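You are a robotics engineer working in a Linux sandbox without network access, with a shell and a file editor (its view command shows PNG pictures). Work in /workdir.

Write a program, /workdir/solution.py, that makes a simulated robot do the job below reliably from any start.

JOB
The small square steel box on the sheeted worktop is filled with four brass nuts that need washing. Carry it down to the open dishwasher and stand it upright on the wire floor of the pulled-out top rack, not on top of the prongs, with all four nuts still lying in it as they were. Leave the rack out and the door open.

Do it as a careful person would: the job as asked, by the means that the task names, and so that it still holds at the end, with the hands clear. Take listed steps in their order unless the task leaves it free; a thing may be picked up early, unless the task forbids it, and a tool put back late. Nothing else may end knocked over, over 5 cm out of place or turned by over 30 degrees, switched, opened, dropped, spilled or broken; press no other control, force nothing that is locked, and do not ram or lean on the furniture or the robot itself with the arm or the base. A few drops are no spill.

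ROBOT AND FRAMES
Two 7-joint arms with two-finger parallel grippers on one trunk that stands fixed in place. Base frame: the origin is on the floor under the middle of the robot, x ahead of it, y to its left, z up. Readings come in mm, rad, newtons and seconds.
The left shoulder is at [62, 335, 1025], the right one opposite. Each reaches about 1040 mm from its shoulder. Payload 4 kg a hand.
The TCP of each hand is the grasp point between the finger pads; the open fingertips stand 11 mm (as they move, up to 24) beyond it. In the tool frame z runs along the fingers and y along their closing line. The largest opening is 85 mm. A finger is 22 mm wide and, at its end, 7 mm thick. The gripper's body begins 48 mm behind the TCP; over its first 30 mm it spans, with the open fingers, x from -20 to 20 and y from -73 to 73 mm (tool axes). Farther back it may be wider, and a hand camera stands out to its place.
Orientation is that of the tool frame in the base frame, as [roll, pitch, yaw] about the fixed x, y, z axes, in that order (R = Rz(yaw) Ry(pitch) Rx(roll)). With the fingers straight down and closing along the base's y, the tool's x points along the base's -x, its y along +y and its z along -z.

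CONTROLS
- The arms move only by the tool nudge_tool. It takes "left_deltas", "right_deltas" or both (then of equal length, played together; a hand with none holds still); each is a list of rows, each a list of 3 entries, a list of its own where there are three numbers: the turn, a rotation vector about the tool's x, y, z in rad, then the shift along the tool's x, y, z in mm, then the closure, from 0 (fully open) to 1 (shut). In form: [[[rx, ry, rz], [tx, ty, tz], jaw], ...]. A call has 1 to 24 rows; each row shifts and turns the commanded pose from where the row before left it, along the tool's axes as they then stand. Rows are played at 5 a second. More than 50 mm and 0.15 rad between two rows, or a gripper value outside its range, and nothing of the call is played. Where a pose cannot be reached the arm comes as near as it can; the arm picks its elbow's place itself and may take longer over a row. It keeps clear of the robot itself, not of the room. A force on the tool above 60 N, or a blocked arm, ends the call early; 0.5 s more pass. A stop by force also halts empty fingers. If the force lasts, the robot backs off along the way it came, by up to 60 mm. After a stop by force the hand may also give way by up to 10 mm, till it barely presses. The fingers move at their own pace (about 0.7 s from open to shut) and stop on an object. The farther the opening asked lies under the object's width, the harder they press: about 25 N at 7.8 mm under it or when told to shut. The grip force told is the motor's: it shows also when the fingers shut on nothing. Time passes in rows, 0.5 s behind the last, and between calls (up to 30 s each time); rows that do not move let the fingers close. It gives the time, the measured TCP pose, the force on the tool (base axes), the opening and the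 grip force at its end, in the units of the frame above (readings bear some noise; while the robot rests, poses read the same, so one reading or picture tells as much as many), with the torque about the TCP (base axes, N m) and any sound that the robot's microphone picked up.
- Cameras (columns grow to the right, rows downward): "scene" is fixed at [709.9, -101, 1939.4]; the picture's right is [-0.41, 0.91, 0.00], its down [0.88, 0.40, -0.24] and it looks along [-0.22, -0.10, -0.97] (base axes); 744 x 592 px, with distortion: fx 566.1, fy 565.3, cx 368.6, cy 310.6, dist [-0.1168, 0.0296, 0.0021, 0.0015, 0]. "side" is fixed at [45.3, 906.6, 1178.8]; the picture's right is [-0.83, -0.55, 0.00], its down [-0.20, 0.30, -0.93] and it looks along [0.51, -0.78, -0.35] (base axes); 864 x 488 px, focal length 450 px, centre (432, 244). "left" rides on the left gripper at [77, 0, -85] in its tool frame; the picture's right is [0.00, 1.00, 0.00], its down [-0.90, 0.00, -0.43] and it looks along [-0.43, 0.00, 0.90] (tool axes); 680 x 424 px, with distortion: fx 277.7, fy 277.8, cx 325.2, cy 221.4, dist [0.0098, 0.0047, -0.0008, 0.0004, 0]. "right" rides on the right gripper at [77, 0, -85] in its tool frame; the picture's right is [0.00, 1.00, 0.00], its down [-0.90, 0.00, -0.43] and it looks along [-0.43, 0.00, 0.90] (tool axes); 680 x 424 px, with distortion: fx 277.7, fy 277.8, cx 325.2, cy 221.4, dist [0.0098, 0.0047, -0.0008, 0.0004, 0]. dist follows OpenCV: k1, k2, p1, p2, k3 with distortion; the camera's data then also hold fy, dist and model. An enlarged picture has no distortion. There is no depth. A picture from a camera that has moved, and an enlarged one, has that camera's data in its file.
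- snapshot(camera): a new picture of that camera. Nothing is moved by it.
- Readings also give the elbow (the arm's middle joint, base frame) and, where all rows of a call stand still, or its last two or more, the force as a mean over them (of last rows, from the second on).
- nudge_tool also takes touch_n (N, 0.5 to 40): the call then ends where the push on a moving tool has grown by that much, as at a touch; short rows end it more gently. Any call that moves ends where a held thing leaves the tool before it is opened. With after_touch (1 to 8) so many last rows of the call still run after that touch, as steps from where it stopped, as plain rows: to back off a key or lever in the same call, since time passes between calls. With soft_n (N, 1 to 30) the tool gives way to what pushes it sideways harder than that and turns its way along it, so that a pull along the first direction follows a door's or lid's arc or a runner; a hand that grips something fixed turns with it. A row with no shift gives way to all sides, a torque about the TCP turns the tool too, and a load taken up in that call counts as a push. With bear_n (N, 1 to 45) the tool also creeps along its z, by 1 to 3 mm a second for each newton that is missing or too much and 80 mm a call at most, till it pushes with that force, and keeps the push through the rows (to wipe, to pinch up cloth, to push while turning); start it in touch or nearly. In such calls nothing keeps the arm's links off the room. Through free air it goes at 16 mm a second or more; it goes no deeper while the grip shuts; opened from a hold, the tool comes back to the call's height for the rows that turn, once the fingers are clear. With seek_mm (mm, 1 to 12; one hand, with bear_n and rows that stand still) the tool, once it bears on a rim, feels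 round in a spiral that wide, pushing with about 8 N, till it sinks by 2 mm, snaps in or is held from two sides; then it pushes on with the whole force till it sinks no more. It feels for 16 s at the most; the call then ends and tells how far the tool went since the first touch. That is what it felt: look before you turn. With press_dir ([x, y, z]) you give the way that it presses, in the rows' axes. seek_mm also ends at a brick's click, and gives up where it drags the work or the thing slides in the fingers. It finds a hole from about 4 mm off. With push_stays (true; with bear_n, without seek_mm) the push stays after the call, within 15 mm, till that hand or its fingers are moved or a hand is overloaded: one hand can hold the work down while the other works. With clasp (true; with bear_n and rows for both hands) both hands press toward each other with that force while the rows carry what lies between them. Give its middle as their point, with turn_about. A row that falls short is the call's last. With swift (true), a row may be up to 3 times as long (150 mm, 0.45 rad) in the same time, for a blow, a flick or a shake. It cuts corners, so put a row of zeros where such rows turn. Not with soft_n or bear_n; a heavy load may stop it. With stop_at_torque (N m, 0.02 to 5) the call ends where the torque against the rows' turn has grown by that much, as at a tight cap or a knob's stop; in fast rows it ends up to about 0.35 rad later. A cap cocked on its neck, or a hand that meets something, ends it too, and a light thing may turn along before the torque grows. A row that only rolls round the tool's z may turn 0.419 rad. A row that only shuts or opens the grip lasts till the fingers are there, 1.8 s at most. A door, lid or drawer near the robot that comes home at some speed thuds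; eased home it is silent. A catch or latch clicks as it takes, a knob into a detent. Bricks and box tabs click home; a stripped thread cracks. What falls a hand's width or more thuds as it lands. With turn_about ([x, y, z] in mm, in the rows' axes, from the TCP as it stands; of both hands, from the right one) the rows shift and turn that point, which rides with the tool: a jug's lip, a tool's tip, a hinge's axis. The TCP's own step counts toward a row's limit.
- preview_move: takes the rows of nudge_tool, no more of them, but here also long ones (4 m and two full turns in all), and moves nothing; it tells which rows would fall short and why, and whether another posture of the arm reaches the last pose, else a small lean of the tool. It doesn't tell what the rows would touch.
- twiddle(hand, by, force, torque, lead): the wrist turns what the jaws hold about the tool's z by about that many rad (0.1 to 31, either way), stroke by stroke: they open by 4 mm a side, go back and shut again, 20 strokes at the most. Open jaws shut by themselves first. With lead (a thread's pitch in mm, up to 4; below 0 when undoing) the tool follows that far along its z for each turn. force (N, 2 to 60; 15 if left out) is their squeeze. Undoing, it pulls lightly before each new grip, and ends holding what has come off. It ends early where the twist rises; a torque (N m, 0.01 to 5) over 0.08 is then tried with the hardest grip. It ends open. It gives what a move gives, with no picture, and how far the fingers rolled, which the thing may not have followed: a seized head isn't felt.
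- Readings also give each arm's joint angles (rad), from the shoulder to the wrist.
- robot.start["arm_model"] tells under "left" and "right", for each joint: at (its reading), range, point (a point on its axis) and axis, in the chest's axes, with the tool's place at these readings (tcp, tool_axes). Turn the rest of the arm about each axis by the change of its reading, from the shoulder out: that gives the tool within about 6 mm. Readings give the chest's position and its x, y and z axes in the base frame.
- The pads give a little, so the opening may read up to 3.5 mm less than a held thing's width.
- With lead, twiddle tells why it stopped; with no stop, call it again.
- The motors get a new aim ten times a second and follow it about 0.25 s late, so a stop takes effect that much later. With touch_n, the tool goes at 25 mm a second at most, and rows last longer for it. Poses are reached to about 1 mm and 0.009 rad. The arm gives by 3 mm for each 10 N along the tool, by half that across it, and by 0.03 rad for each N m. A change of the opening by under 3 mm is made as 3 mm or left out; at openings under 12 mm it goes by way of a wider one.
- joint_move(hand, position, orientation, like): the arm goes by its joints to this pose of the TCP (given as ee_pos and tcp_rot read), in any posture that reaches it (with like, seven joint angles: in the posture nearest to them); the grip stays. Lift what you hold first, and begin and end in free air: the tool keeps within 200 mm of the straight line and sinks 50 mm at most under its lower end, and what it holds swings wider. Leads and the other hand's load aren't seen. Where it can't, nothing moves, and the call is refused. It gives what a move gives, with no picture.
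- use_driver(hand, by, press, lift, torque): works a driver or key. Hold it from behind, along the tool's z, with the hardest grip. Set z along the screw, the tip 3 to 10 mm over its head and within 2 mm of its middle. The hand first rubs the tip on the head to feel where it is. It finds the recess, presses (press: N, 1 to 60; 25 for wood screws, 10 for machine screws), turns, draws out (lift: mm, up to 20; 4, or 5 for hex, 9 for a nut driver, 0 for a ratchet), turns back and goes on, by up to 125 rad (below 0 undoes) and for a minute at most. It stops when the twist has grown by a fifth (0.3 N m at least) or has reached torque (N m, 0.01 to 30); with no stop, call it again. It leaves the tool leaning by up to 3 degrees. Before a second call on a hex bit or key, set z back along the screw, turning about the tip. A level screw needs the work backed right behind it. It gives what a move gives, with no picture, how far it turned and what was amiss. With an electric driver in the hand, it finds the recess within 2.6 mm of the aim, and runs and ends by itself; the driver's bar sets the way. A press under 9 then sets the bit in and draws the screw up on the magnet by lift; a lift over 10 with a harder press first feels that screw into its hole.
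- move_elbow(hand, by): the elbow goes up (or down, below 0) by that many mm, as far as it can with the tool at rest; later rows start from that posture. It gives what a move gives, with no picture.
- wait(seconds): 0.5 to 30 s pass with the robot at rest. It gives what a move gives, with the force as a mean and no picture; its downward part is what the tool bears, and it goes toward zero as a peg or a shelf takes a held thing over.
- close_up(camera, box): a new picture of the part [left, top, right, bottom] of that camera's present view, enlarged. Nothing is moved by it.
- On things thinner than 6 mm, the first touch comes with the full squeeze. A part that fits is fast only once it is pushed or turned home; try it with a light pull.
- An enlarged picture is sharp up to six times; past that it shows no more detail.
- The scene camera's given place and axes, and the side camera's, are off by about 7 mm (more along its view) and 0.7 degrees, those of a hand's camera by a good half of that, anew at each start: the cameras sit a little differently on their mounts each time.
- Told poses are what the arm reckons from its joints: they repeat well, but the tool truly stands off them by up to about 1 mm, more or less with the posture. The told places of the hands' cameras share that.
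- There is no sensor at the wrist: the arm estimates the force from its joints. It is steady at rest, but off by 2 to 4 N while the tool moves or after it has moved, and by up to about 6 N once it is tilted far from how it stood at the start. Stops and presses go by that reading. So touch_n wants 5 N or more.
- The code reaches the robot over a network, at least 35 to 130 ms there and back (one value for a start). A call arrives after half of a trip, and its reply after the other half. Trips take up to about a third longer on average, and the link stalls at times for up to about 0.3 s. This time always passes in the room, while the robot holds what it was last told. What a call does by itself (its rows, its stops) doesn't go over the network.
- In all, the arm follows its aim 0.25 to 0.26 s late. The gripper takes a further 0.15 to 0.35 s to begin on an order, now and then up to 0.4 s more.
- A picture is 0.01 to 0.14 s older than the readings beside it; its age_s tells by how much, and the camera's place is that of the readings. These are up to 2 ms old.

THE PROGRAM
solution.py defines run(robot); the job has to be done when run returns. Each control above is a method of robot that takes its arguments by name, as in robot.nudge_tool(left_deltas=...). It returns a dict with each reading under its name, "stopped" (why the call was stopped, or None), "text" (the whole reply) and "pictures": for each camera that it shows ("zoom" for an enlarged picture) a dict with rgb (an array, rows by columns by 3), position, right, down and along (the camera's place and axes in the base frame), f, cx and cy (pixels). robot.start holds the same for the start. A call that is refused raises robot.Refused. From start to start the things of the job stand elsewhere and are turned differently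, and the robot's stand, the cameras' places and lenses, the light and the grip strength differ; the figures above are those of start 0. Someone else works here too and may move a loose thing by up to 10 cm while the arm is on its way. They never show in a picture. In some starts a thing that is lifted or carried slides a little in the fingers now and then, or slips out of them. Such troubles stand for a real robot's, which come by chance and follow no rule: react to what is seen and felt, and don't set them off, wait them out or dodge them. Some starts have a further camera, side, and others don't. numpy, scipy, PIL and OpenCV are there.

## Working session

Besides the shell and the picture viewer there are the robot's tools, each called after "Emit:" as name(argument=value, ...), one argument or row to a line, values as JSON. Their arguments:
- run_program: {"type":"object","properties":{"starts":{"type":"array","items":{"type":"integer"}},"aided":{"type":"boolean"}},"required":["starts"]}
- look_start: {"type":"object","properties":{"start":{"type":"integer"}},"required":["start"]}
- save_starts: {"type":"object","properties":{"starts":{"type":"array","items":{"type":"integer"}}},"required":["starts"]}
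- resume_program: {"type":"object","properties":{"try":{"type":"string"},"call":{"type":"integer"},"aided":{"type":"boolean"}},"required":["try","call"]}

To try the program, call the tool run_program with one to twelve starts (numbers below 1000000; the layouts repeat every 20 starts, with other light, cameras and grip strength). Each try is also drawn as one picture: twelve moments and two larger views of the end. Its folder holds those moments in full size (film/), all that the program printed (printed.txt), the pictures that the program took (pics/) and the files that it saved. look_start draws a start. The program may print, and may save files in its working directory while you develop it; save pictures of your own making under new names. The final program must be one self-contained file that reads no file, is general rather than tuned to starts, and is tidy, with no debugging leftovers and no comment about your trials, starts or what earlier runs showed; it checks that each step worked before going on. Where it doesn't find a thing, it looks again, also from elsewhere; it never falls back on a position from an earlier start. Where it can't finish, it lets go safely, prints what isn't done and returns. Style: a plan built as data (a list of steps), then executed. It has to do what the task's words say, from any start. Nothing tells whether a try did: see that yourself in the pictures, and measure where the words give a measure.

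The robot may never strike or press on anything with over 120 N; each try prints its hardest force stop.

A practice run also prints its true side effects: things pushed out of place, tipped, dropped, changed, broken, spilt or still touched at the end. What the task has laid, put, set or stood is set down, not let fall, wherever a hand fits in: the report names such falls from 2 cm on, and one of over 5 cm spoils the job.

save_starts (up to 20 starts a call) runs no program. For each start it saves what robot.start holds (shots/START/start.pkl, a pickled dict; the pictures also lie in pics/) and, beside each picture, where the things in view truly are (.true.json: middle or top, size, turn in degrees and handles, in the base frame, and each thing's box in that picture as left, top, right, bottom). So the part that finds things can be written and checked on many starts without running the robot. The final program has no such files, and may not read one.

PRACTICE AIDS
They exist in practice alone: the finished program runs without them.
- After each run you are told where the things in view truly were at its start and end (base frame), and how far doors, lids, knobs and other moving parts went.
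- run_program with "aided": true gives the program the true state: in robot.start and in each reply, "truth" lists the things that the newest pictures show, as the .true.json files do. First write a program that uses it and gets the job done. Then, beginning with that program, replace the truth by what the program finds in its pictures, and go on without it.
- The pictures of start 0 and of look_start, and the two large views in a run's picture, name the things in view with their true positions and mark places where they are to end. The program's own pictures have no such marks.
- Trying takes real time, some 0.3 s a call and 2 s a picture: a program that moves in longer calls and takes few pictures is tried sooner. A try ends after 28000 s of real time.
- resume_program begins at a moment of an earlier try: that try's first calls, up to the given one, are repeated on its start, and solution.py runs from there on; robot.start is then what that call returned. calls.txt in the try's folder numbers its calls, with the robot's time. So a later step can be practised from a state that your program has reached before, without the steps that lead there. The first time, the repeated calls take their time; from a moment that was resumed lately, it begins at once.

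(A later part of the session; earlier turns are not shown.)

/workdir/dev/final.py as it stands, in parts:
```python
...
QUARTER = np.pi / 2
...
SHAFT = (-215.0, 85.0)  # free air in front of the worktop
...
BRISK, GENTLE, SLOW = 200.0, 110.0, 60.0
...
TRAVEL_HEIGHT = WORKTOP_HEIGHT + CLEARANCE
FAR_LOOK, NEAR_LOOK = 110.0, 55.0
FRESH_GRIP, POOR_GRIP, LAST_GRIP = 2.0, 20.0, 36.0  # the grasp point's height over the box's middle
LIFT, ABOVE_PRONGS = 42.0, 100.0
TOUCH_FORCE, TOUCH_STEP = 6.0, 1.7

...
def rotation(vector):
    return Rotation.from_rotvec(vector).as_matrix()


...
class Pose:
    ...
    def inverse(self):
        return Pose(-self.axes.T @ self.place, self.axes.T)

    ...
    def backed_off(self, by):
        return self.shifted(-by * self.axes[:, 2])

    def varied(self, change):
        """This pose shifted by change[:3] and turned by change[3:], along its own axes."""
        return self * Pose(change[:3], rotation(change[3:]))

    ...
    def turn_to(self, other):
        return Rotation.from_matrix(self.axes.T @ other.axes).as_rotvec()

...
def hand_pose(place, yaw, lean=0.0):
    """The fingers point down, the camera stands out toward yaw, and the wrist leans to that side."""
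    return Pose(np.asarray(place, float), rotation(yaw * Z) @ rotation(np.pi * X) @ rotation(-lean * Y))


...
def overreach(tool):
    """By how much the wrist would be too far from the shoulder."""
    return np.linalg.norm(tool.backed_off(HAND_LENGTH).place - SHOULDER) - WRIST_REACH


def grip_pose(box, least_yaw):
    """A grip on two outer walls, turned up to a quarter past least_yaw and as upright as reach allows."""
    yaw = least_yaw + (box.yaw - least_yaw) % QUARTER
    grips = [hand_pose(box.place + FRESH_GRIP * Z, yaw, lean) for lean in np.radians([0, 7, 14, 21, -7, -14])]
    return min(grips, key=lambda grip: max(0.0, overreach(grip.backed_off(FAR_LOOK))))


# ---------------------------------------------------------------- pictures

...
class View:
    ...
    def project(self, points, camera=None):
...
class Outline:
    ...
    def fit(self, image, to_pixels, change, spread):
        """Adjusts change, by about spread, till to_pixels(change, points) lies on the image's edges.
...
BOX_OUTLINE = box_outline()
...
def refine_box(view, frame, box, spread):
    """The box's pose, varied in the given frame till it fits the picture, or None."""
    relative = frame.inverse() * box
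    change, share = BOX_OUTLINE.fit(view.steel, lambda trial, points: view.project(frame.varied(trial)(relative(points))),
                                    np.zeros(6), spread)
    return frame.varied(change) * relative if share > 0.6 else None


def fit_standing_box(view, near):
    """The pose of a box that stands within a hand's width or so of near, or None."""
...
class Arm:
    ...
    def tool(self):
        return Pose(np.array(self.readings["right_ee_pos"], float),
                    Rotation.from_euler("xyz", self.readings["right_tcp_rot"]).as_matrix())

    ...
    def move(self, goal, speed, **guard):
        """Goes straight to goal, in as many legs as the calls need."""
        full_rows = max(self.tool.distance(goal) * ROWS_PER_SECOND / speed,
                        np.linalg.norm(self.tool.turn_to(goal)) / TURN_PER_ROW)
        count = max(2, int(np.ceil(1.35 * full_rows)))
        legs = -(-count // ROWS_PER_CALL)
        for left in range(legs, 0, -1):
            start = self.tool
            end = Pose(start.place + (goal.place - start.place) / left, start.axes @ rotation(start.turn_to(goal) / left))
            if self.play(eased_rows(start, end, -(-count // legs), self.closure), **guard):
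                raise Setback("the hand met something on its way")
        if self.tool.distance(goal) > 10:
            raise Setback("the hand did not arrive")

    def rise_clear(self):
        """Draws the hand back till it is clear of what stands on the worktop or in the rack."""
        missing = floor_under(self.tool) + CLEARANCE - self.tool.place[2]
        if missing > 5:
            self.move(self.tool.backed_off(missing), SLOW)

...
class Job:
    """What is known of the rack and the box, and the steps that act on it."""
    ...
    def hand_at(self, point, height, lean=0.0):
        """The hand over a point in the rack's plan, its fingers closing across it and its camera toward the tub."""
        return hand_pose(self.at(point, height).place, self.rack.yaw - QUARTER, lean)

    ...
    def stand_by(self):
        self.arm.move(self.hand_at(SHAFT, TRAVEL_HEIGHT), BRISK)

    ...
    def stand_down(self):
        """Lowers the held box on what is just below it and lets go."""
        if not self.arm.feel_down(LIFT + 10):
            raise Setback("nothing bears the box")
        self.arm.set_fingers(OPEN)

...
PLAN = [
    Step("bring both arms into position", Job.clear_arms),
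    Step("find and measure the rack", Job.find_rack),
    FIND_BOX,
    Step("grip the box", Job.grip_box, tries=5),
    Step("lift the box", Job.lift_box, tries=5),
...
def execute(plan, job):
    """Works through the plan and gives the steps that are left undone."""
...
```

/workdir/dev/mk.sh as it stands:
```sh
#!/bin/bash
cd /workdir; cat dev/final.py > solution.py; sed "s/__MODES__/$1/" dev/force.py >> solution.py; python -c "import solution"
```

```bash
cd /workdir && python - <<'E'
s = open('dev/final.py').read()
old = s[s.index('def grip_pose(box, least_yaw):'):s.index('# ---------------------------------------------------------------- pictures')]
new = '''def grip_pose(box, least_yaw):
    """A grip on two outer walls, upright and up to a quarter past least_yaw if reach allows it."""
    yaws = [least + (box.yaw - least) % QUARTER for least in least_yaw - np.radians([0, 60])]
    grips = [hand_pose(box.place + FRESH_GRIP * Z, yaw, lean) for yaw in yaws for lean in LEANS]
    return min(grips, key=lambda grip: max(0.0, overreach(grip.backed_off(FAR_LOOK))))


'''
s = s.replace(old, new)
s = s.replace("LIFT, ABOVE_PRONGS = 42.0, 100.0\n", "LEANS = np.radians([0, 7, 14, 21, -7, -14])\nLIFT, ABOVE_PRONGS = 42.0, 100.0\n")
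open('dev/final.py', 'w').write(s)
E
cat > dev/far.py <<'E'


_run = run
def run(robot):
    mode = int(round(robot.start["left_ee_pos"][0] * 10))
    shift, turn = {3338: ([95, 20, 0], 25), 3508: ([95, -30, 0], 42), 3990: ([100, 0, 0], 18), 4239: ([70, 70, 0], 50), 3412: ([95, 0, 0], 35)}[mode]
    job = Job(robot)
    real = Job.grip_on
    Job.grip_on = lambda self, box: hand_pose(box.place + 2 * Z, np.radians(100) + (box.yaw - np.radians(100)) % QUARTER, np.radians(20))
    print('pre', [s.aim for s in execute(PLAN[:5], job)])
    Job.grip_on = real
    goal = Pose(job.box.place + shift + 25 * Z, rotation(np.radians(turn) * Z) @ job.box.axes) * job.grip.inverse()
    try:
        job.arm.move(goal, GENTLE)
    except Setback as e:
        print('pre', e)
    job.stand_down()
    try:
        job.arm.rise_clear()
    except Setback as e:
        print('pre', e)
    job.arm.move(job.hand_at(SHAFT, TRAVEL_HEIGHT).varied(np.r_[0, 0, 0, 0, 0, 1.0]), BRISK)
    job.stand_by()
    print([(t['centre'], t['yaw']) for t in robot.snapshot(camera='scene')['truth'] if 'steel' in t['name']])
    real_see = Job.see_grip
    def see(self, view):
        ok = real_see(self, view); up = self.grip.axes[:, 2]
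        print('grip', np.round(self.grip.place, 1), 'lean', round(np.degrees(np.arctan2(-up[0], -up[2])), 1), ok, self.arm.readings['right_ee_pos'], round(np.degrees(self.arm.tool.yaw)), self.arm.readings['right_joint angles'])
        return ok
    Job.see_grip = see
    _run(robot)
E
cat dev/final.py dev/far.py > solution.py; python -c "import solution"
```

```text
(no output)
```

Emit:
run_program(
  starts=[0,3,10,19,27],
  aided=true,
)

```text
start 0: the program ran to its end; ended at 179 s after 74 calls; force stops 0; side effects: none; picture: runs/012_start0/film.png
truly, at the start (base frame, mm): steel back box middle [668.0, -286.0, 929.0], turned -45.0 degrees; top dishwasher rack floor top [626.0, 201.0, 485.0], turned -135.0 degrees; dehumidifier fan dial middle [410.0, -650.0, 811.0], turned to 0.0 degrees (shut 0.0, open 90.0); dehumidifier power switch middle [474.0, -573.0, 803.0], turned to -12.0 degrees (shut -12.0, open 12.0)
truly, at the end (base frame, mm): steel back box middle [442.0, 158.0, 502.0], turned 135.0 degrees; top dishwasher rack floor top [626.0, 201.0, 485.0], turned -135.0 degrees
truly, parts that move: dehumidifier fan dial turns from 0 (shut) to 90 (open) degrees: 0 at the start, 0 to 0 on the way, 0 at the end; dehumidifier power switch turns from -12 (shut) to 12 (open) degrees: -12 at the start, -12 to -12 on the way, -12 at the end; top dishwasher rack slides from 0 (shut) to 410 (open) mm: 410 at the start, 410 to 410 on the way, 410 at the end; paint tin handle turns from -100 (shut) to 100 (open) degrees: -0 at the start, -0 to -0 on the way, -0 at the end; dishwasher door turns from 0 (shut) to 88 (open) degrees: 88 at the start, 88 to 88 on the way, 88 at the end
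pre []
[([766.0, -286.0, 929.0], -10.0)]
grip [0.9 0.5 2.6] lean 14.0 True [762.8, -286.8, 935.0] 170 [0.414, 0.974, 0.918, 0.915, -0.745, 1.271, -3.037]
Setback in the step to carry the box toward the worktop's edge: the box slipped out of the fingers.
grip [0.9 0.6 3.3] lean 13.5 True [750.9, -279.3, 935.5] 170 [0.489, 0.991, 1.063, 0.979, -0.857, 1.295, -2.99]
grip [0.4 0.6 4.9] lean 13.3 True [587.5, -115.4, 977.8] 170 [1.15, 0.93, 1.504, 1.417, -0.937, 1.365, -3.056]
grip [ 1.8  0.8 16.7] lean 11.4 True [439.2, 159.3, 607.3] -45 [1.073, 1.356, 0.623, 1.14, -1.072, 1.005, -0.965]
grip [ 2.   0.8 16.7] lean 11.4 True [443.8, 157.0, 521.0] -45 [1.054, 1.527, 0.607, 1.018, -1.11, 0.93, -0.979]
Done: the box stands on the rack's floor with all its nuts lying in it.

start 3: the program crashed; ended at 86 s after 31 calls; force stops 0; side effects: none; picture: runs/012_start3/film.png
truly, at the start (base frame, mm): steel back box middle [665.0, -212.0, 929.0], turned -45.0 degrees; top dishwasher rack floor top [626.0, 272.0, 485.0], turned -135.0 degrees; dehumidifier fan dial middle [410.0, -580.0, 811.0], turned to 0.0 degrees (shut 0.0, open 90.0); dehumidifier power switch middle [474.0, -502.0, 803.0], turned to -12.0 degrees (shut -12.0, open 12.0)
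truly, at the end (base frame, mm): steel back box middle [760.0, -242.0, 929.0], turned -4.0 degrees; top dishwasher rack floor top [626.0, 272.0, 485.0], turned -135.0 degrees
truly, parts that move: dehumidifier fan dial turns from 0 (shut) to 90 (open) degrees: 0 at the start, 0 to 0 on the way, 0 at the end; dehumidifier power switch turns from -12 (shut) to 12 (open) degrees: -12 at the start, -12 to -12 on the way, -12 at the end; top dishwasher rack slides from 0 (shut) to 410 (open) mm: 410 at the start, 410 to 410 on the way, 410 at the end; paint tin handle turns from -100 (shut) to 100 (open) degrees: -0 at the start, -0 to -0 on the way, -0 at the end
Setback in the step to find the box: the hand did not arrive.
pre []
Traceback (most recent call last):
  File "solution.py", line 766, in run
    job.arm.move(job.hand_at(SHAFT, TRAVEL_HEIGHT).varied(np.r_[0, 0, 0, 0, 0, 1.0]), BRISK)
    ~~~~~~~~~~~~^^^^^^^^^^^^^^^^^^^^^^^^^^^^^^^^^^^^^^^^^^^^^^^^^^^^^^^^^^^^^^^^^^^^^^^^^^^^
  File "solution.py", line 458, in move
    raise Setback("the hand did not arrive")
<run_path>.Setback: the hand did not arrive

start 10: the program crashed; ended at 67 s after 18 calls; force stops 0; side effects: none; picture: runs/012_start10/film.png
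truly, at the start (base frame, mm): steel back box middle [513.0, -201.0, 929.0], turned -45.0 degrees; top dishwasher rack floor top [520.0, 236.0, 485.0], turned -135.0 degrees; brass cap nut middle [493.0, -201.0, 923.0], turned -45.0 degrees; brass cap nut middle [513.0, -182.0, 923.0], turned -45.0 degrees; brass cap nut middle [513.0, -221.0, 923.0], turned -45.0 degrees; brass cap nut middle [533.0, -201.0, 923.0], turned -45.0 degrees; paint tin handle middle [757.0, -70.0, 1081.0], turned to -0.0 degrees (shut -100.0, open 100.0); paint tin middle [757.0, -70.0, 984.0], turned -37.0 degrees
truly, at the end (base frame, mm): steel back box middle [513.0, -201.0, 929.0], turned -45.0 degrees; top dishwasher rack floor top [520.0, 236.0, 485.0], turned -135.0 degrees; brass cap nut middle [513.0, -182.0, 923.0], turned -45.0 degrees; brass cap nut middle [493.0, -201.0, 923.0], turned -45.0 degrees; brass cap nut middle [533.0, -201.0, 923.0], turned -45.0 degrees; brass cap nut middle [513.0, -221.0, 923.0], turned -45.0 degrees; paint tin handle middle [757.0, -70.0, 1081.0], turned to -0.0 degrees (shut -100.0, open 100.0); paint tin middle [757.0, -70.0, 984.0], turned -37.0 degrees
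truly, parts that move: paint tin handle turns from -100 (shut) to 100 (open) degrees: -0 at the start, -0 to -0 on the way, -0 at the end; top dishwasher rack slides from 0 (shut) to 410 (open) mm: 410 at the start, 410 to 410 on the way, 410 at the end
Setback in the step to find the box: the hand did not arrive.
Setback in the step to find the box: the hand did not arrive.
pre ['find the box', 'grip the box', 'lift the box']
Traceback (most recent call last):
  File "solution.py", line 756, in run
    goal = Pose(job.box.place + shift + 25 * Z, rotation(np.radians(turn) * Z) @ job.box.axes) * job.grip.inverse()
                ^^^^^^^^^^^^^
AttributeError: 'NoneType' object has no attribute 'place'

start 19: the program crashed; ended at 69 s after 26 calls; force stops 0; side effects: none; picture: runs/012_start19/film.png
truly, at the start (base frame, mm): steel back box middle [683.0, -230.0, 929.0], turned -45.0 degrees; top dishwasher rack floor top [662.0, 236.0, 485.0], turned -135.0 degrees; dehumidifier fan dial middle [446.0, -615.0, 811.0], turned to 0.0 degrees (shut 0.0, open 90.0); dehumidifier power switch middle [510.0, -538.0, 803.0], turned to -12.0 degrees (shut -12.0, open 12.0)
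truly, at the end (base frame, mm): steel back box middle [779.0, -211.0, 929.0], turned -21.0 degrees; top dishwasher rack floor top [662.0, 236.0, 485.0], turned -135.0 degrees
truly, parts that move: dehumidifier fan dial turns from 0 (shut) to 90 (open) degrees: 0 at the start, 0 to 0 on the way, 0 at the end; dehumidifier power switch turns from -12 (shut) to 12 (open) degrees: -12 at the start, -12 to -12 on the way, -12 at the end; top dishwasher rack slides from 0 (shut) to 410 (open) mm: 410 at the start, 410 to 410 on the way, 410 at the end; paint tin handle turns from -100 (shut) to 100 (open) degrees: -0 at the start, -0 to -0 on the way, -0 at the end
pre []
Traceback (most recent call last):
  File "solution.py", line 766, in run
    job.arm.move(job.hand_at(SHAFT, TRAVEL_HEIGHT).varied(np.r_[0, 0, 0, 0, 0, 1.0]), BRISK)
    ~~~~~~~~~~~~^^^^^^^^^^^^^^^^^^^^^^^^^^^^^^^^^^^^^^^^^^^^^^^^^^^^^^^^^^^^^^^^^^^^^^^^^^^^
  File "solution.py", line 458, in move
    raise Setback("the hand did not arrive")
<run_path>.Setback: the hand did not arrive

start 27: the program crashed; ended at 92 s after 31 calls; force stops 0; side effects: none; picture: runs/012_start27/film.png
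truly, at the start (base frame, mm): steel back box middle [636.0, -183.0, 929.0], turned -45.0 degrees; top dishwasher rack floor top [626.0, 272.0, 485.0], turned -135.0 degrees; brass cap nut middle [616.0, -183.0, 923.0], turned -45.0 degrees; brass cap nut middle [636.0, -203.0, 923.0], turned -45.0 degrees; brass cap nut middle [636.0, -163.0, 923.0], turned -45.0 degrees; brass cap nut middle [656.0, -183.0, 923.0], turned -45.0 degrees
truly, at the end (base frame, mm): steel back box middle [707.0, -115.0, 932.0], turned 3.0 degrees; top dishwasher rack floor top [626.0, 272.0, 485.0], turned -135.0 degrees; brass cap nut middle [694.0, -101.0, 927.0], turned 0.0 degrees; brass cap nut middle [719.0, -101.0, 926.0], turned 3.0 degrees; brass cap nut middle [694.0, -128.0, 926.0], turned 1.0 degrees; brass cap nut middle [721.0, -127.0, 925.0], turned 3.0 degrees
truly, parts that move: top dishwasher rack slides from 0 (shut) to 410 (open) mm: 410 at the start, 410 to 410 on the way, 410 at the end; paint tin handle turns from -100 (shut) to 100 (open) degrees: -0 at the start, -0 to -0 on the way, -0 at the end; dehumidifier power switch turns from -12 (shut) to 12 (open) degrees: -12 at the start, -12 to -12 on the way, -12 at the end
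Setback in the step to find the box: the hand did not arrive.
pre []
Traceback (most recent call last):
  File "solution.py", line 766, in run
    job.arm.move(job.hand_at(SHAFT, TRAVEL_HEIGHT).varied(np.r_[0, 0, 0, 0, 0, 1.0]), BRISK)
    ~~~~~~~~~~~~^^^^^^^^^^^^^^^^^^^^^^^^^^^^^^^^^^^^^^^^^^^^^^^^^^^^^^^^^^^^^^^^^^^^^^^^^^^^
  File "solution.py", line 458, in move
    raise Setback("the hand did not arrive")
<run_path>.Setback: the hand did not arrive
```

View /workdir/runs/012_start0/film.png

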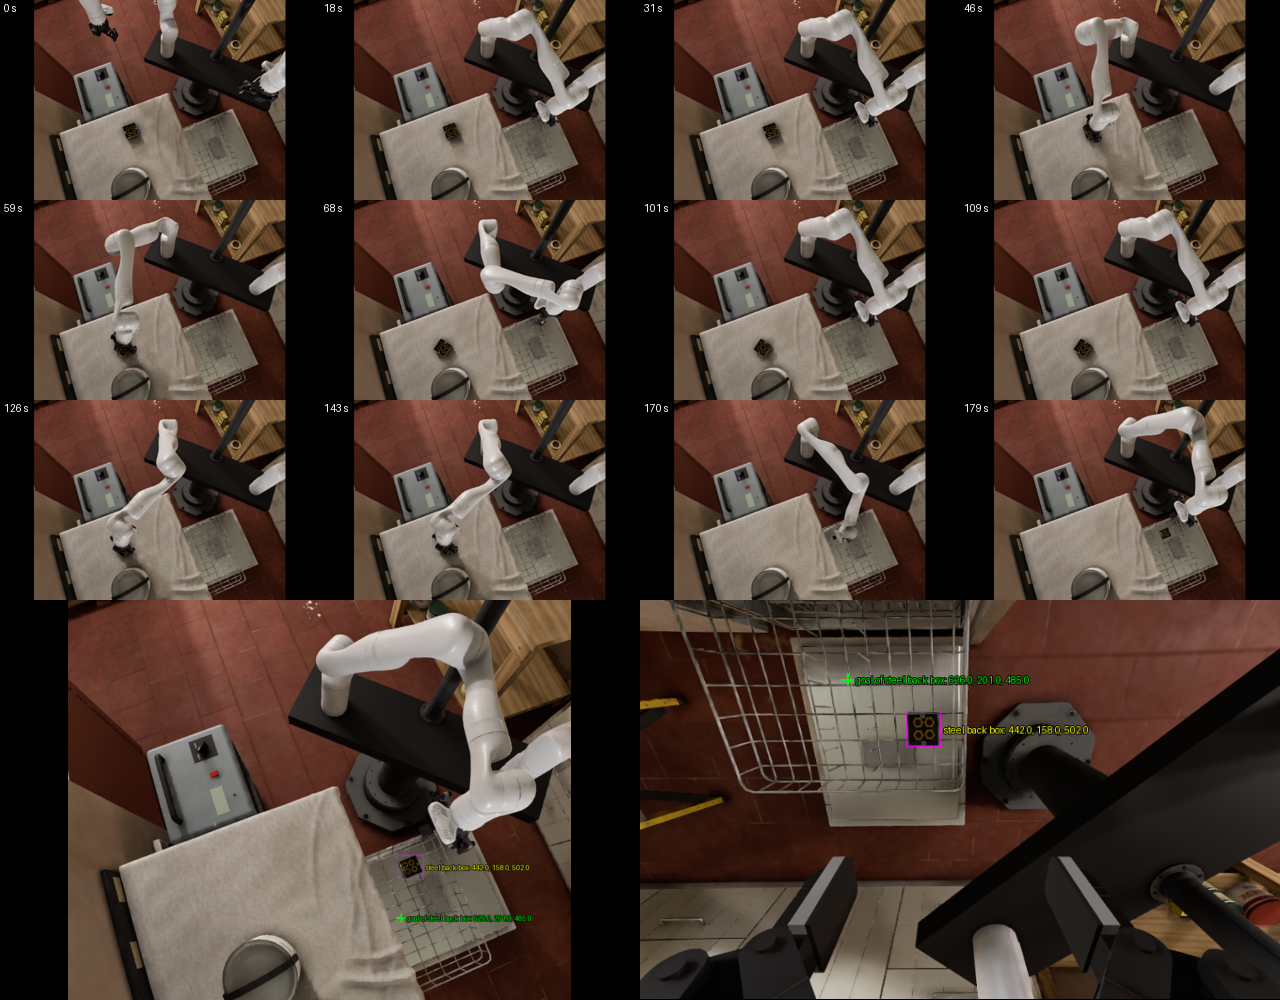

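View /workdir/start0/pics/000_scene.png

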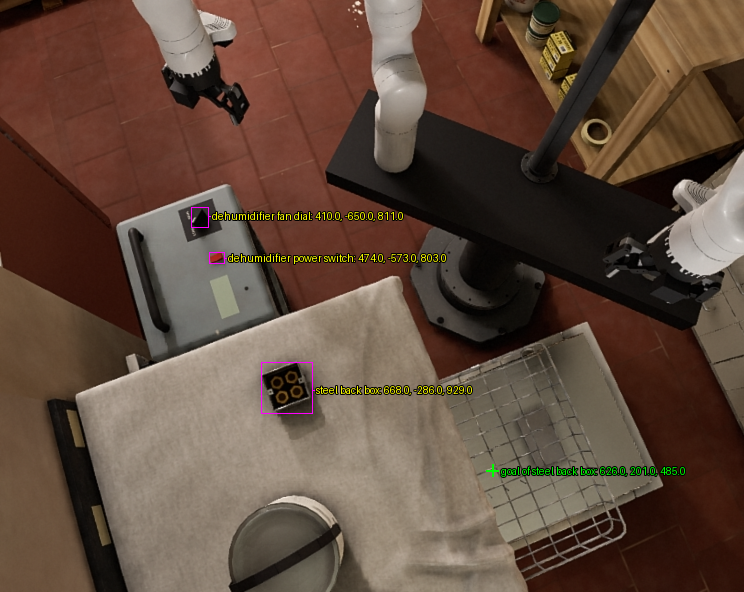

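```bash
cd /workdir && python - <<'E'
s = open('dev/final.py').read()
old = s[s.index('def grip_pose(box, least_yaw):'):s.index('# ---------------------------------------------------------------- pictures')]
new = '''def grip_pose(box, least_yaw):
    """A grip on two outer walls, upright and less than a quarter past least_yaw if reach allows it."""
    yaw = least_yaw + (box.yaw - least_yaw) % QUARTER
    grips = [hand_pose(box.place + FRESH_GRIP * Z, yaw + more, lean) for more in (0, QUARTER) for lean in LEANS]
    return min(grips, key=lambda grip: max(0.0, overreach(grip.backed_off(FAR_LOOK))))


'''
s = s.replace(old, new)
s = s.replace("LEANS = np.radians([0, 7, 14, 21, -7, -14])", "LEANS = np.radians([0, 7, -7, 14, -14, 21, -21])")
open('dev/final.py', 'w').write(s)
s = open('dev/far.py').read()
s = s.replace("np.radians(100) + (box.yaw - np.radians(100)) % QUARTER, np.radians(20))", "np.radians(280) + (box.yaw - np.radians(280)) % QUARTER, np.radians(-20))")
s = s.replace("    job.arm.move(job.hand_at(SHAFT, TRAVEL_HEIGHT).varied(np.r_[0, 0, 0, 0, 0, 1.0]), BRISK)\n", "")
s = s.replace("3990: ([100, 0, 0], 18), 4239: ([70, 70, 0], 50)", "3990: ([100, 0, 0], 58), 4239: ([88, 47, 0], 50)").replace("3338: ([95, 20, 0], 25)", "3338: ([88, 47, 0], 25)")
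open('dev/far.py', 'w').write(s)
E
cat dev/final.py dev/far.py > solution.py; python -c "import solution"
```

```text
(no output)
```

Emit:
run_program(
  starts=[0,3,10,19,27],
  aided=true,
)

```text
start 0: the program ran to its end; ended at 160 s after 73 calls; force stops 0; side effects: none; picture: runs/013_start0/film.png
truly, at the start (base frame, mm): steel back box middle [668.0, -286.0, 929.0], turned -45.0 degrees; top dishwasher rack floor top [626.0, 201.0, 485.0], turned -135.0 degrees; dehumidifier fan dial middle [410.0, -650.0, 811.0], turned to 0.0 degrees (shut 0.0, open 90.0); dehumidifier power switch middle [474.0, -573.0, 803.0], turned to -12.0 degrees (shut -12.0, open 12.0)
truly, at the end (base frame, mm): steel back box middle [440.0, 159.0, 502.0], turned -46.0 degrees; top dishwasher rack floor top [626.0, 201.0, 485.0], turned -135.0 degrees
truly, parts that move: dehumidifier fan dial turns from 0 (shut) to 90 (open) degrees: 0 at the start, 0 to 0 on the way, 0 at the end; dehumidifier power switch turns from -12 (shut) to 12 (open) degrees: -12 at the start, -12 to -12 on the way, -12 at the end; top dishwasher rack slides from 0 (shut) to 410 (open) mm: 410 at the start, 410 to 410 on the way, 410 at the end; paint tin handle turns from -100 (shut) to 100 (open) degrees: -0 at the start, -0 to -0 on the way, -0 at the end; dishwasher door turns from 0 (shut) to 88 (open) degrees: 88 at the start, 88 to 88 on the way, 88 at the end
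pre []
[([764.0, -285.0, 929.0], -10.0)]
grip [-0.4  1.1  2.4] lean -14.7 True [764.5, -285.0, 933.4] -11 [0.052, 0.888, -0.094, 0.867, 0.148, 1.159, -0.333]
Setback in the step to lift the box: the box slipped out of the fingers.
grip [-0.3  0.6  1.7] lean -14.9 True [764.2, -284.7, 933.4] -11 [0.061, 0.887, -0.082, 0.873, 0.15, 1.155, -0.34]
grip [-1.5  0.7  7.7] lean -12.1 True [593.5, -109.5, 975.6] -11 [0.407, 0.552, -0.098, 1.374, 0.23, 1.028, -0.777]
grip [-3.9 -0.2 16.8] lean -9.2 True [440.6, 157.2, 609.7] -45 [1.031, 1.311, 0.058, 1.038, 0.199, 0.857, -1.941]
grip [-4.1 -0.2 16.1] lean -9.7 True [442.5, 159.3, 521.2] -45 [1.0, 1.484, 0.042, 0.927, 0.164, 0.771, -1.911]
Done: the box stands on the rack's floor with all its nuts lying in it.

start 3: the program ran to its end; ended at 158 s after 71 calls; force stops 0; side effects: none; picture: runs/013_start3/film.png
truly, at the start (base frame, mm): steel back box middle [665.0, -212.0, 929.0], turned -45.0 degrees; top dishwasher rack floor top [626.0, 272.0, 485.0], turned -135.0 degrees; dehumidifier fan dial middle [410.0, -580.0, 811.0], turned to 0.0 degrees (shut 0.0, open 90.0); dehumidifier power switch middle [474.0, -502.0, 803.0], turned to -12.0 degrees (shut -12.0, open 12.0)
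truly, at the end (base frame, mm): steel back box middle [442.0, 228.0, 502.0], turned -46.0 degrees; top dishwasher rack floor top [626.0, 272.0, 485.0], turned -135.0 degrees
truly, parts that move: dehumidifier fan dial turns from 0 (shut) to 90 (open) degrees: 0 at the start, 0 to 0 on the way, 0 at the end; dehumidifier power switch turns from -12 (shut) to 12 (open) degrees: -12 at the start, -12 to -12 on the way, -12 at the end; top dishwasher rack slides from 0 (shut) to 410 (open) mm: 410 at the start, 410 to 410 on the way, 410 at the end; paint tin handle turns from -100 (shut) to 100 (open) degrees: -0 at the start, -0 to -0 on the way, -0 at the end; dishwasher door turns from 0 (shut) to 88 (open) degrees: 88 at the start, 88 to 88 on the way, 88 at the end
Setback in the step to lift the box: the box slipped out of the fingers.
pre []
[([762.0, -245.0, 929.0], -2.0)]
grip [-0.7  0.2  2.7] lean -14.5 True [762.4, -245.2, 932.9] -3 [0.058, 0.895, -0.213, 0.871, 0.237, 1.154, -0.288]
grip [-0.4  0.8  3.3] lean -14.3 True [576.8, -61.0, 976.3] -2 [0.49, 0.565, -0.148, 1.36, 0.321, 1.044, -0.789]
grip [-3.9 -1.  13. ] lean -9.0 True [444.3, 231.6, 606.3] -45 [1.082, 1.501, 0.026, 0.557, 0.229, 1.162, -1.965]
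grip [-4.5 -0.7 17.9] lean -6.6 True [443.2, 228.3, 522.4] -45 [1.031, 1.648, -0.01, 0.475, 0.18, 1.065, -1.915]
Done: the box stands on the rack's floor with all its nuts lying in it.

start 10: the program ran to its end; ended at 144 s after 59 calls; force stops 0; side effects: none; picture: runs/013_start10/film.png
truly, at the start (base frame, mm): steel back box middle [513.0, -201.0, 929.0], turned -45.0 degrees; top dishwasher rack floor top [520.0, 236.0, 485.0], turned -135.0 degrees; brass cap nut middle [493.0, -201.0, 923.0], turned -45.0 degrees; brass cap nut middle [513.0, -182.0, 923.0], turned -45.0 degrees; brass cap nut middle [513.0, -221.0, 923.0], turned -45.0 degrees; brass cap nut middle [533.0, -201.0, 923.0], turned -45.0 degrees; paint tin handle middle [757.0, -70.0, 1081.0], turned to -0.0 degrees (shut -100.0, open 100.0); paint tin middle [757.0, -70.0, 984.0], turned -37.0 degrees
truly, at the end (base frame, mm): steel back box middle [335.0, 193.0, 502.0], turned 45.0 degrees; top dishwasher rack floor top [520.0, 236.0, 485.0], turned -135.0 degrees
truly, parts that move: paint tin handle turns from -100 (shut) to 100 (open) degrees: -0 at the start, -0 to -0 on the way, -0 at the end; top dishwasher rack slides from 0 (shut) to 410 (open) mm: 410 at the start, 410 to 410 on the way, 410 at the end; dehumidifier power switch turns from -12 (shut) to 12 (open) degrees: -12 at the start, -12 to -12 on the way, -12 at the end; paint tin handle turns from -100 (shut) to 100 (open) degrees: -0 at the start, -0 to -0 on the way, -0 at the end; paint tin handle turns from -100 (shut) to 100 (open) degrees: -0 at the start, -0 to -0 on the way, -0 at the end; dishwasher door turns from 0 (shut) to 88 (open) degrees: 88 at the start,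 88 to 88 on the way, 88 at the end
pre []
[([612.0, -201.0, 931.0], 13.0)]
grip [-0.   0.2  1.6] lean -3.5 True [613.0, -201.9, 934.2] -77 [0.206, 0.7, -0.04, 1.204, 0.028, 1.237, -1.581]
grip [-0.1 -0.4  2.8] lean -3.0 True [490.1, -78.2, 974.9] -77 [0.496, 0.504, -0.073, 1.421, 0.063, 1.215, -1.925]
grip [-1.3 -0.1 22.1] lean 1.9 True [335.5, 190.2, 605.4] -45 [1.037, 1.25, -0.141, 1.227, 0.284, 0.702, -2.086]
grip [-1.2  0.2 22.6] lean 1.3 True [336.8, 190.8, 525.9] -45 [0.967, 1.412, -0.195, 1.159, 0.291, 0.586, -2.03]
Done: the box stands on the rack's floor with all its nuts lying in it.

start 19: the program ran to its end; ended at 143 s after 60 calls; force stops 0; side effects: none; picture: runs/013_start19/film.png
truly, at the start (base frame, mm): steel back box middle [683.0, -230.0, 929.0], turned -45.0 degrees; top dishwasher rack floor top [662.0, 236.0, 485.0], turned -135.0 degrees; dehumidifier fan dial middle [446.0, -615.0, 811.0], turned to 0.0 degrees (shut 0.0, open 90.0); dehumidifier power switch middle [510.0, -538.0, 803.0], turned to -12.0 degrees (shut -12.0, open 12.0)
truly, at the end (base frame, mm): steel back box middle [478.0, 191.0, 502.0], turned -45.0 degrees; top dishwasher rack floor top [662.0, 236.0, 485.0], turned -135.0 degrees
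truly, parts that move: dehumidifier fan dial turns from 0 (shut) to 90 (open) degrees: 0 at the start, 0 to 0 on the way, 0 at the end; dehumidifier power switch turns from -12 (shut) to 12 (open) degrees: -12 at the start, -12 to -12 on the way, -12 at the end; top dishwasher rack slides from 0 (shut) to 410 (open) mm: 410 at the start, 410 to 410 on the way, 410 at the end; paint tin handle turns from -100 (shut) to 100 (open) degrees: -0 at the start, -0 to -0 on the way, -0 at the end; dishwasher door turns from 0 (shut) to 88 (open) degrees: 88 at the start, 88 to 88 on the way, 88 at the end
pre []
[([770.0, -183.0, 931.0], -20.0)]
grip [-0.3  0.6  2.2] lean -15.9 True [770.2, -182.7, 934.1] -20 [0.246, 0.977, -0.052, 0.679, 0.19, 1.286, -0.654]
grip [0.4 0.9 1.9] lean -15.1 True [648.4, -60.1, 977.1] -20 [0.497, 0.754, -0.031, 0.99, 0.209, 1.25, -0.92]
grip [-1.5  0.   1.8] lean -16.8 True [479.2, 192.0, 604.8] -45 [1.042, 1.452, 0.11, 0.695, 0.169, 1.061, -1.899]
grip [-1.  -0.2  2.4] lean -17.4 True [478.7, 191.4, 505.3] -45 [1.047, 1.707, 0.138, 0.419, 0.161, 1.101, -1.923]
Done: the box stands on the rack's floor with all its nuts lying in it.

start 27: the program ran to its end; ended at 155 s after 60 calls; force stops 0; side effects: none; picture: runs/013_start27/film.png
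truly, at the start (base frame, mm): steel back box middle [636.0, -183.0, 929.0], turned -45.0 degrees; top dishwasher rack floor top [626.0, 272.0, 485.0], turned -135.0 degrees; brass cap nut middle [616.0, -183.0, 923.0], turned -45.0 degrees; brass cap nut middle [636.0, -203.0, 923.0], turned -45.0 degrees; brass cap nut middle [636.0, -163.0, 923.0], turned -45.0 degrees; brass cap nut middle [656.0, -183.0, 923.0], turned -45.0 degrees
truly, at the end (base frame, mm): steel back box middle [442.0, 225.0, 502.0], turned -45.0 degrees; top dishwasher rack floor top [626.0, 272.0, 485.0], turned -135.0 degrees
truly, parts that move: top dishwasher rack slides from 0 (shut) to 410 (open) mm: 410 at the start, 410 to 410 on the way, 410 at the end; paint tin handle turns from -100 (shut) to 100 (open) degrees: -0 at the start, -0 to -0 on the way, -0 at the end; dehumidifier power switch turns from -12 (shut) to 12 (open) degrees: -12 at the start, -12 to -12 on the way, -12 at the end; dishwasher door turns from 0 (shut) to 88 (open) degrees: 88 at the start, 88 to 88 on the way, 88 at the end
pre []
[([724.0, -137.0, 932.0], 6.0)]
grip [ 0.1 -0.5  2.1] lean -16.0 True [724.1, -137.4, 935.3] 6 [0.188, 0.855, -0.279, 0.958, 0.304, 1.122, -0.354]
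grip [0.9 0.7 2.6] lean -17.4 True [612.3, -27.7, 978.5] 5 [0.4, 0.677, -0.291, 1.162, 0.326, 1.121, -0.627]
grip [ 0.6 -0.   2.9] lean -17.9 True [444.4, 228.8, 604.8] -45 [1.101, 1.524, 0.03, 0.522, 0.276, 1.203, -1.993]
grip [0.6 0.6 2.9] lean -18.6 True [441.0, 228.3, 507.6] -45 [1.103, 1.861, 0.113, 0.037, 0.183, 1.358, -1.965]
Done: the box stands on the rack's floor with all its nuts lying in it.
```

```bash
cd /workdir && python - <<'E'
s = open('dev/final.py').read()
s = s.replace("LEANS = np.radians([0, 7, -7, 14, -14, 21, -21])", "LEANS = np.radians([0, 7, -7, 14, -14, 21])")
open('dev/final.py', 'w').write(s)
E
awk 'length > 120 {print FILENAME": "FNR": "length}' dev/final.py; python -m pyflakes dev/final.py 2>&1 | head; grep -n "#" dev/final.py | head -40; grep -n "open(\|truth\|print(" dev/final.py
```

```text
dev/final.py: 315: 122
dev/final.py: 454: 122
python3.13: No module named pyflakes
20:# The box. Its frame lies in its middle, with the two lugs along x.
27:# The rack. Its frame lies in the middle of its floor, with y the way it is pulled out.
34:# Places in the plan of the rack's frame.
35:MESH = (LONG_WIRES[1:3].mean(), CROSS_WIRES[4:6].mean())  # free floor between the side wall and the prongs
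36:SHAFT = (-215.0, 85.0)  # free air in front of the worktop
37:BRINK = -200.0  # behind this y the worktop bears the whole box
38:WORKTOP, WORKTOP_HALF = (-300.0, -370.0), 250.0  # the part of the worktop that the arm reaches
39:OUTLOOK = (-400.0, -290.0)  # the hand camera overlooks that part from here
41:# The robot.
50:# The handling. Speeds are in mm a second.
55:FRESH_GRIP, POOR_GRIP, LAST_GRIP = 2.0, 20.0, 36.0  # the grasp point's height over the box's middle
69:# ---------------------------------------------------------------- geometry
157:# ---------------------------------------------------------------- pictures
400:# ---------------------------------------------------------------- the arm
485:# ---------------------------------------------------------------- the steps
494:        self.box = None  # where the box last stood
495:        self.grip = None  # the box's pose in the tool frame
693:# ---------------------------------------------------------------- the plan
728:            print(f"Setback in the step to {plan[index].aim}: {trouble}.")
740:        print("Not done: " + "; ".join(step.aim for step in undone) + ".")
742:        print(f"Not done: the box stands in the rack, but only {job.nuts_seen} nuts are seen lying flat in it.")
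744:        print("Done: the box stands on the rack's floor with all its nuts lying in it.")
```

```bash
cd /workdir && python - <<'E'
s = open('dev/final.py').read()
old = '''    relative = frame.inverse() * box
    change, share = BOX_OUTLINE.fit(view.steel, lambda trial, points: view.project(frame.varied(trial)(relative(points))),
                                    np.zeros(6), spread)
'''
new = '''    relative = frame.inverse() * box

    def to_pixels(trial, points):
        return view.project(frame.varied(trial)(relative(points)))

    change, share = BOX_OUTLINE.fit(view.steel, to_pixels, np.zeros(6), spread)
'''
assert old in s
s = s.replace(old, new)
old = '''            end = Pose(start.place + (goal.place - start.place) / left, start.axes @ rotation(start.turn_to(goal) / left))
'''
new = '''            end = Pose(start.place + (goal.place - start.place) / left,
                       start.axes @ rotation(start.turn_to(goal) / left))
'''
assert old in s
s = s.replace(old, new)
open('dev/final.py', 'w').write(s)
import ast, re, collections
tree = ast.parse(s)
names = collections.Counter(re.findall(r"[A-Za-z_][A-Za-z_0-9]*", s))
defs = set()
for n in ast.walk(tree):
    if isinstance(n, (ast.FunctionDef, ast.ClassDef)): defs.add(n.name)
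    if isinstance(n, ast.Name) and isinstance(n.ctx, ast.Store): defs.add(n.id)
    if isinstance(n, ast.alias): defs.add(n.asname or n.name)
print('used once:', [d for d in defs if names[d] == 1])
E
awk 'length > 120 {print FILENAME": "FNR": "length}' dev/final.py; cp dev/final.py solution.py; python -c "import solution"; md5sum solution.py
```

```text
used once: ['_', '__call__', '__mul__']
47ea5687cceacaa516b2f641dc29d229  solution.py
```

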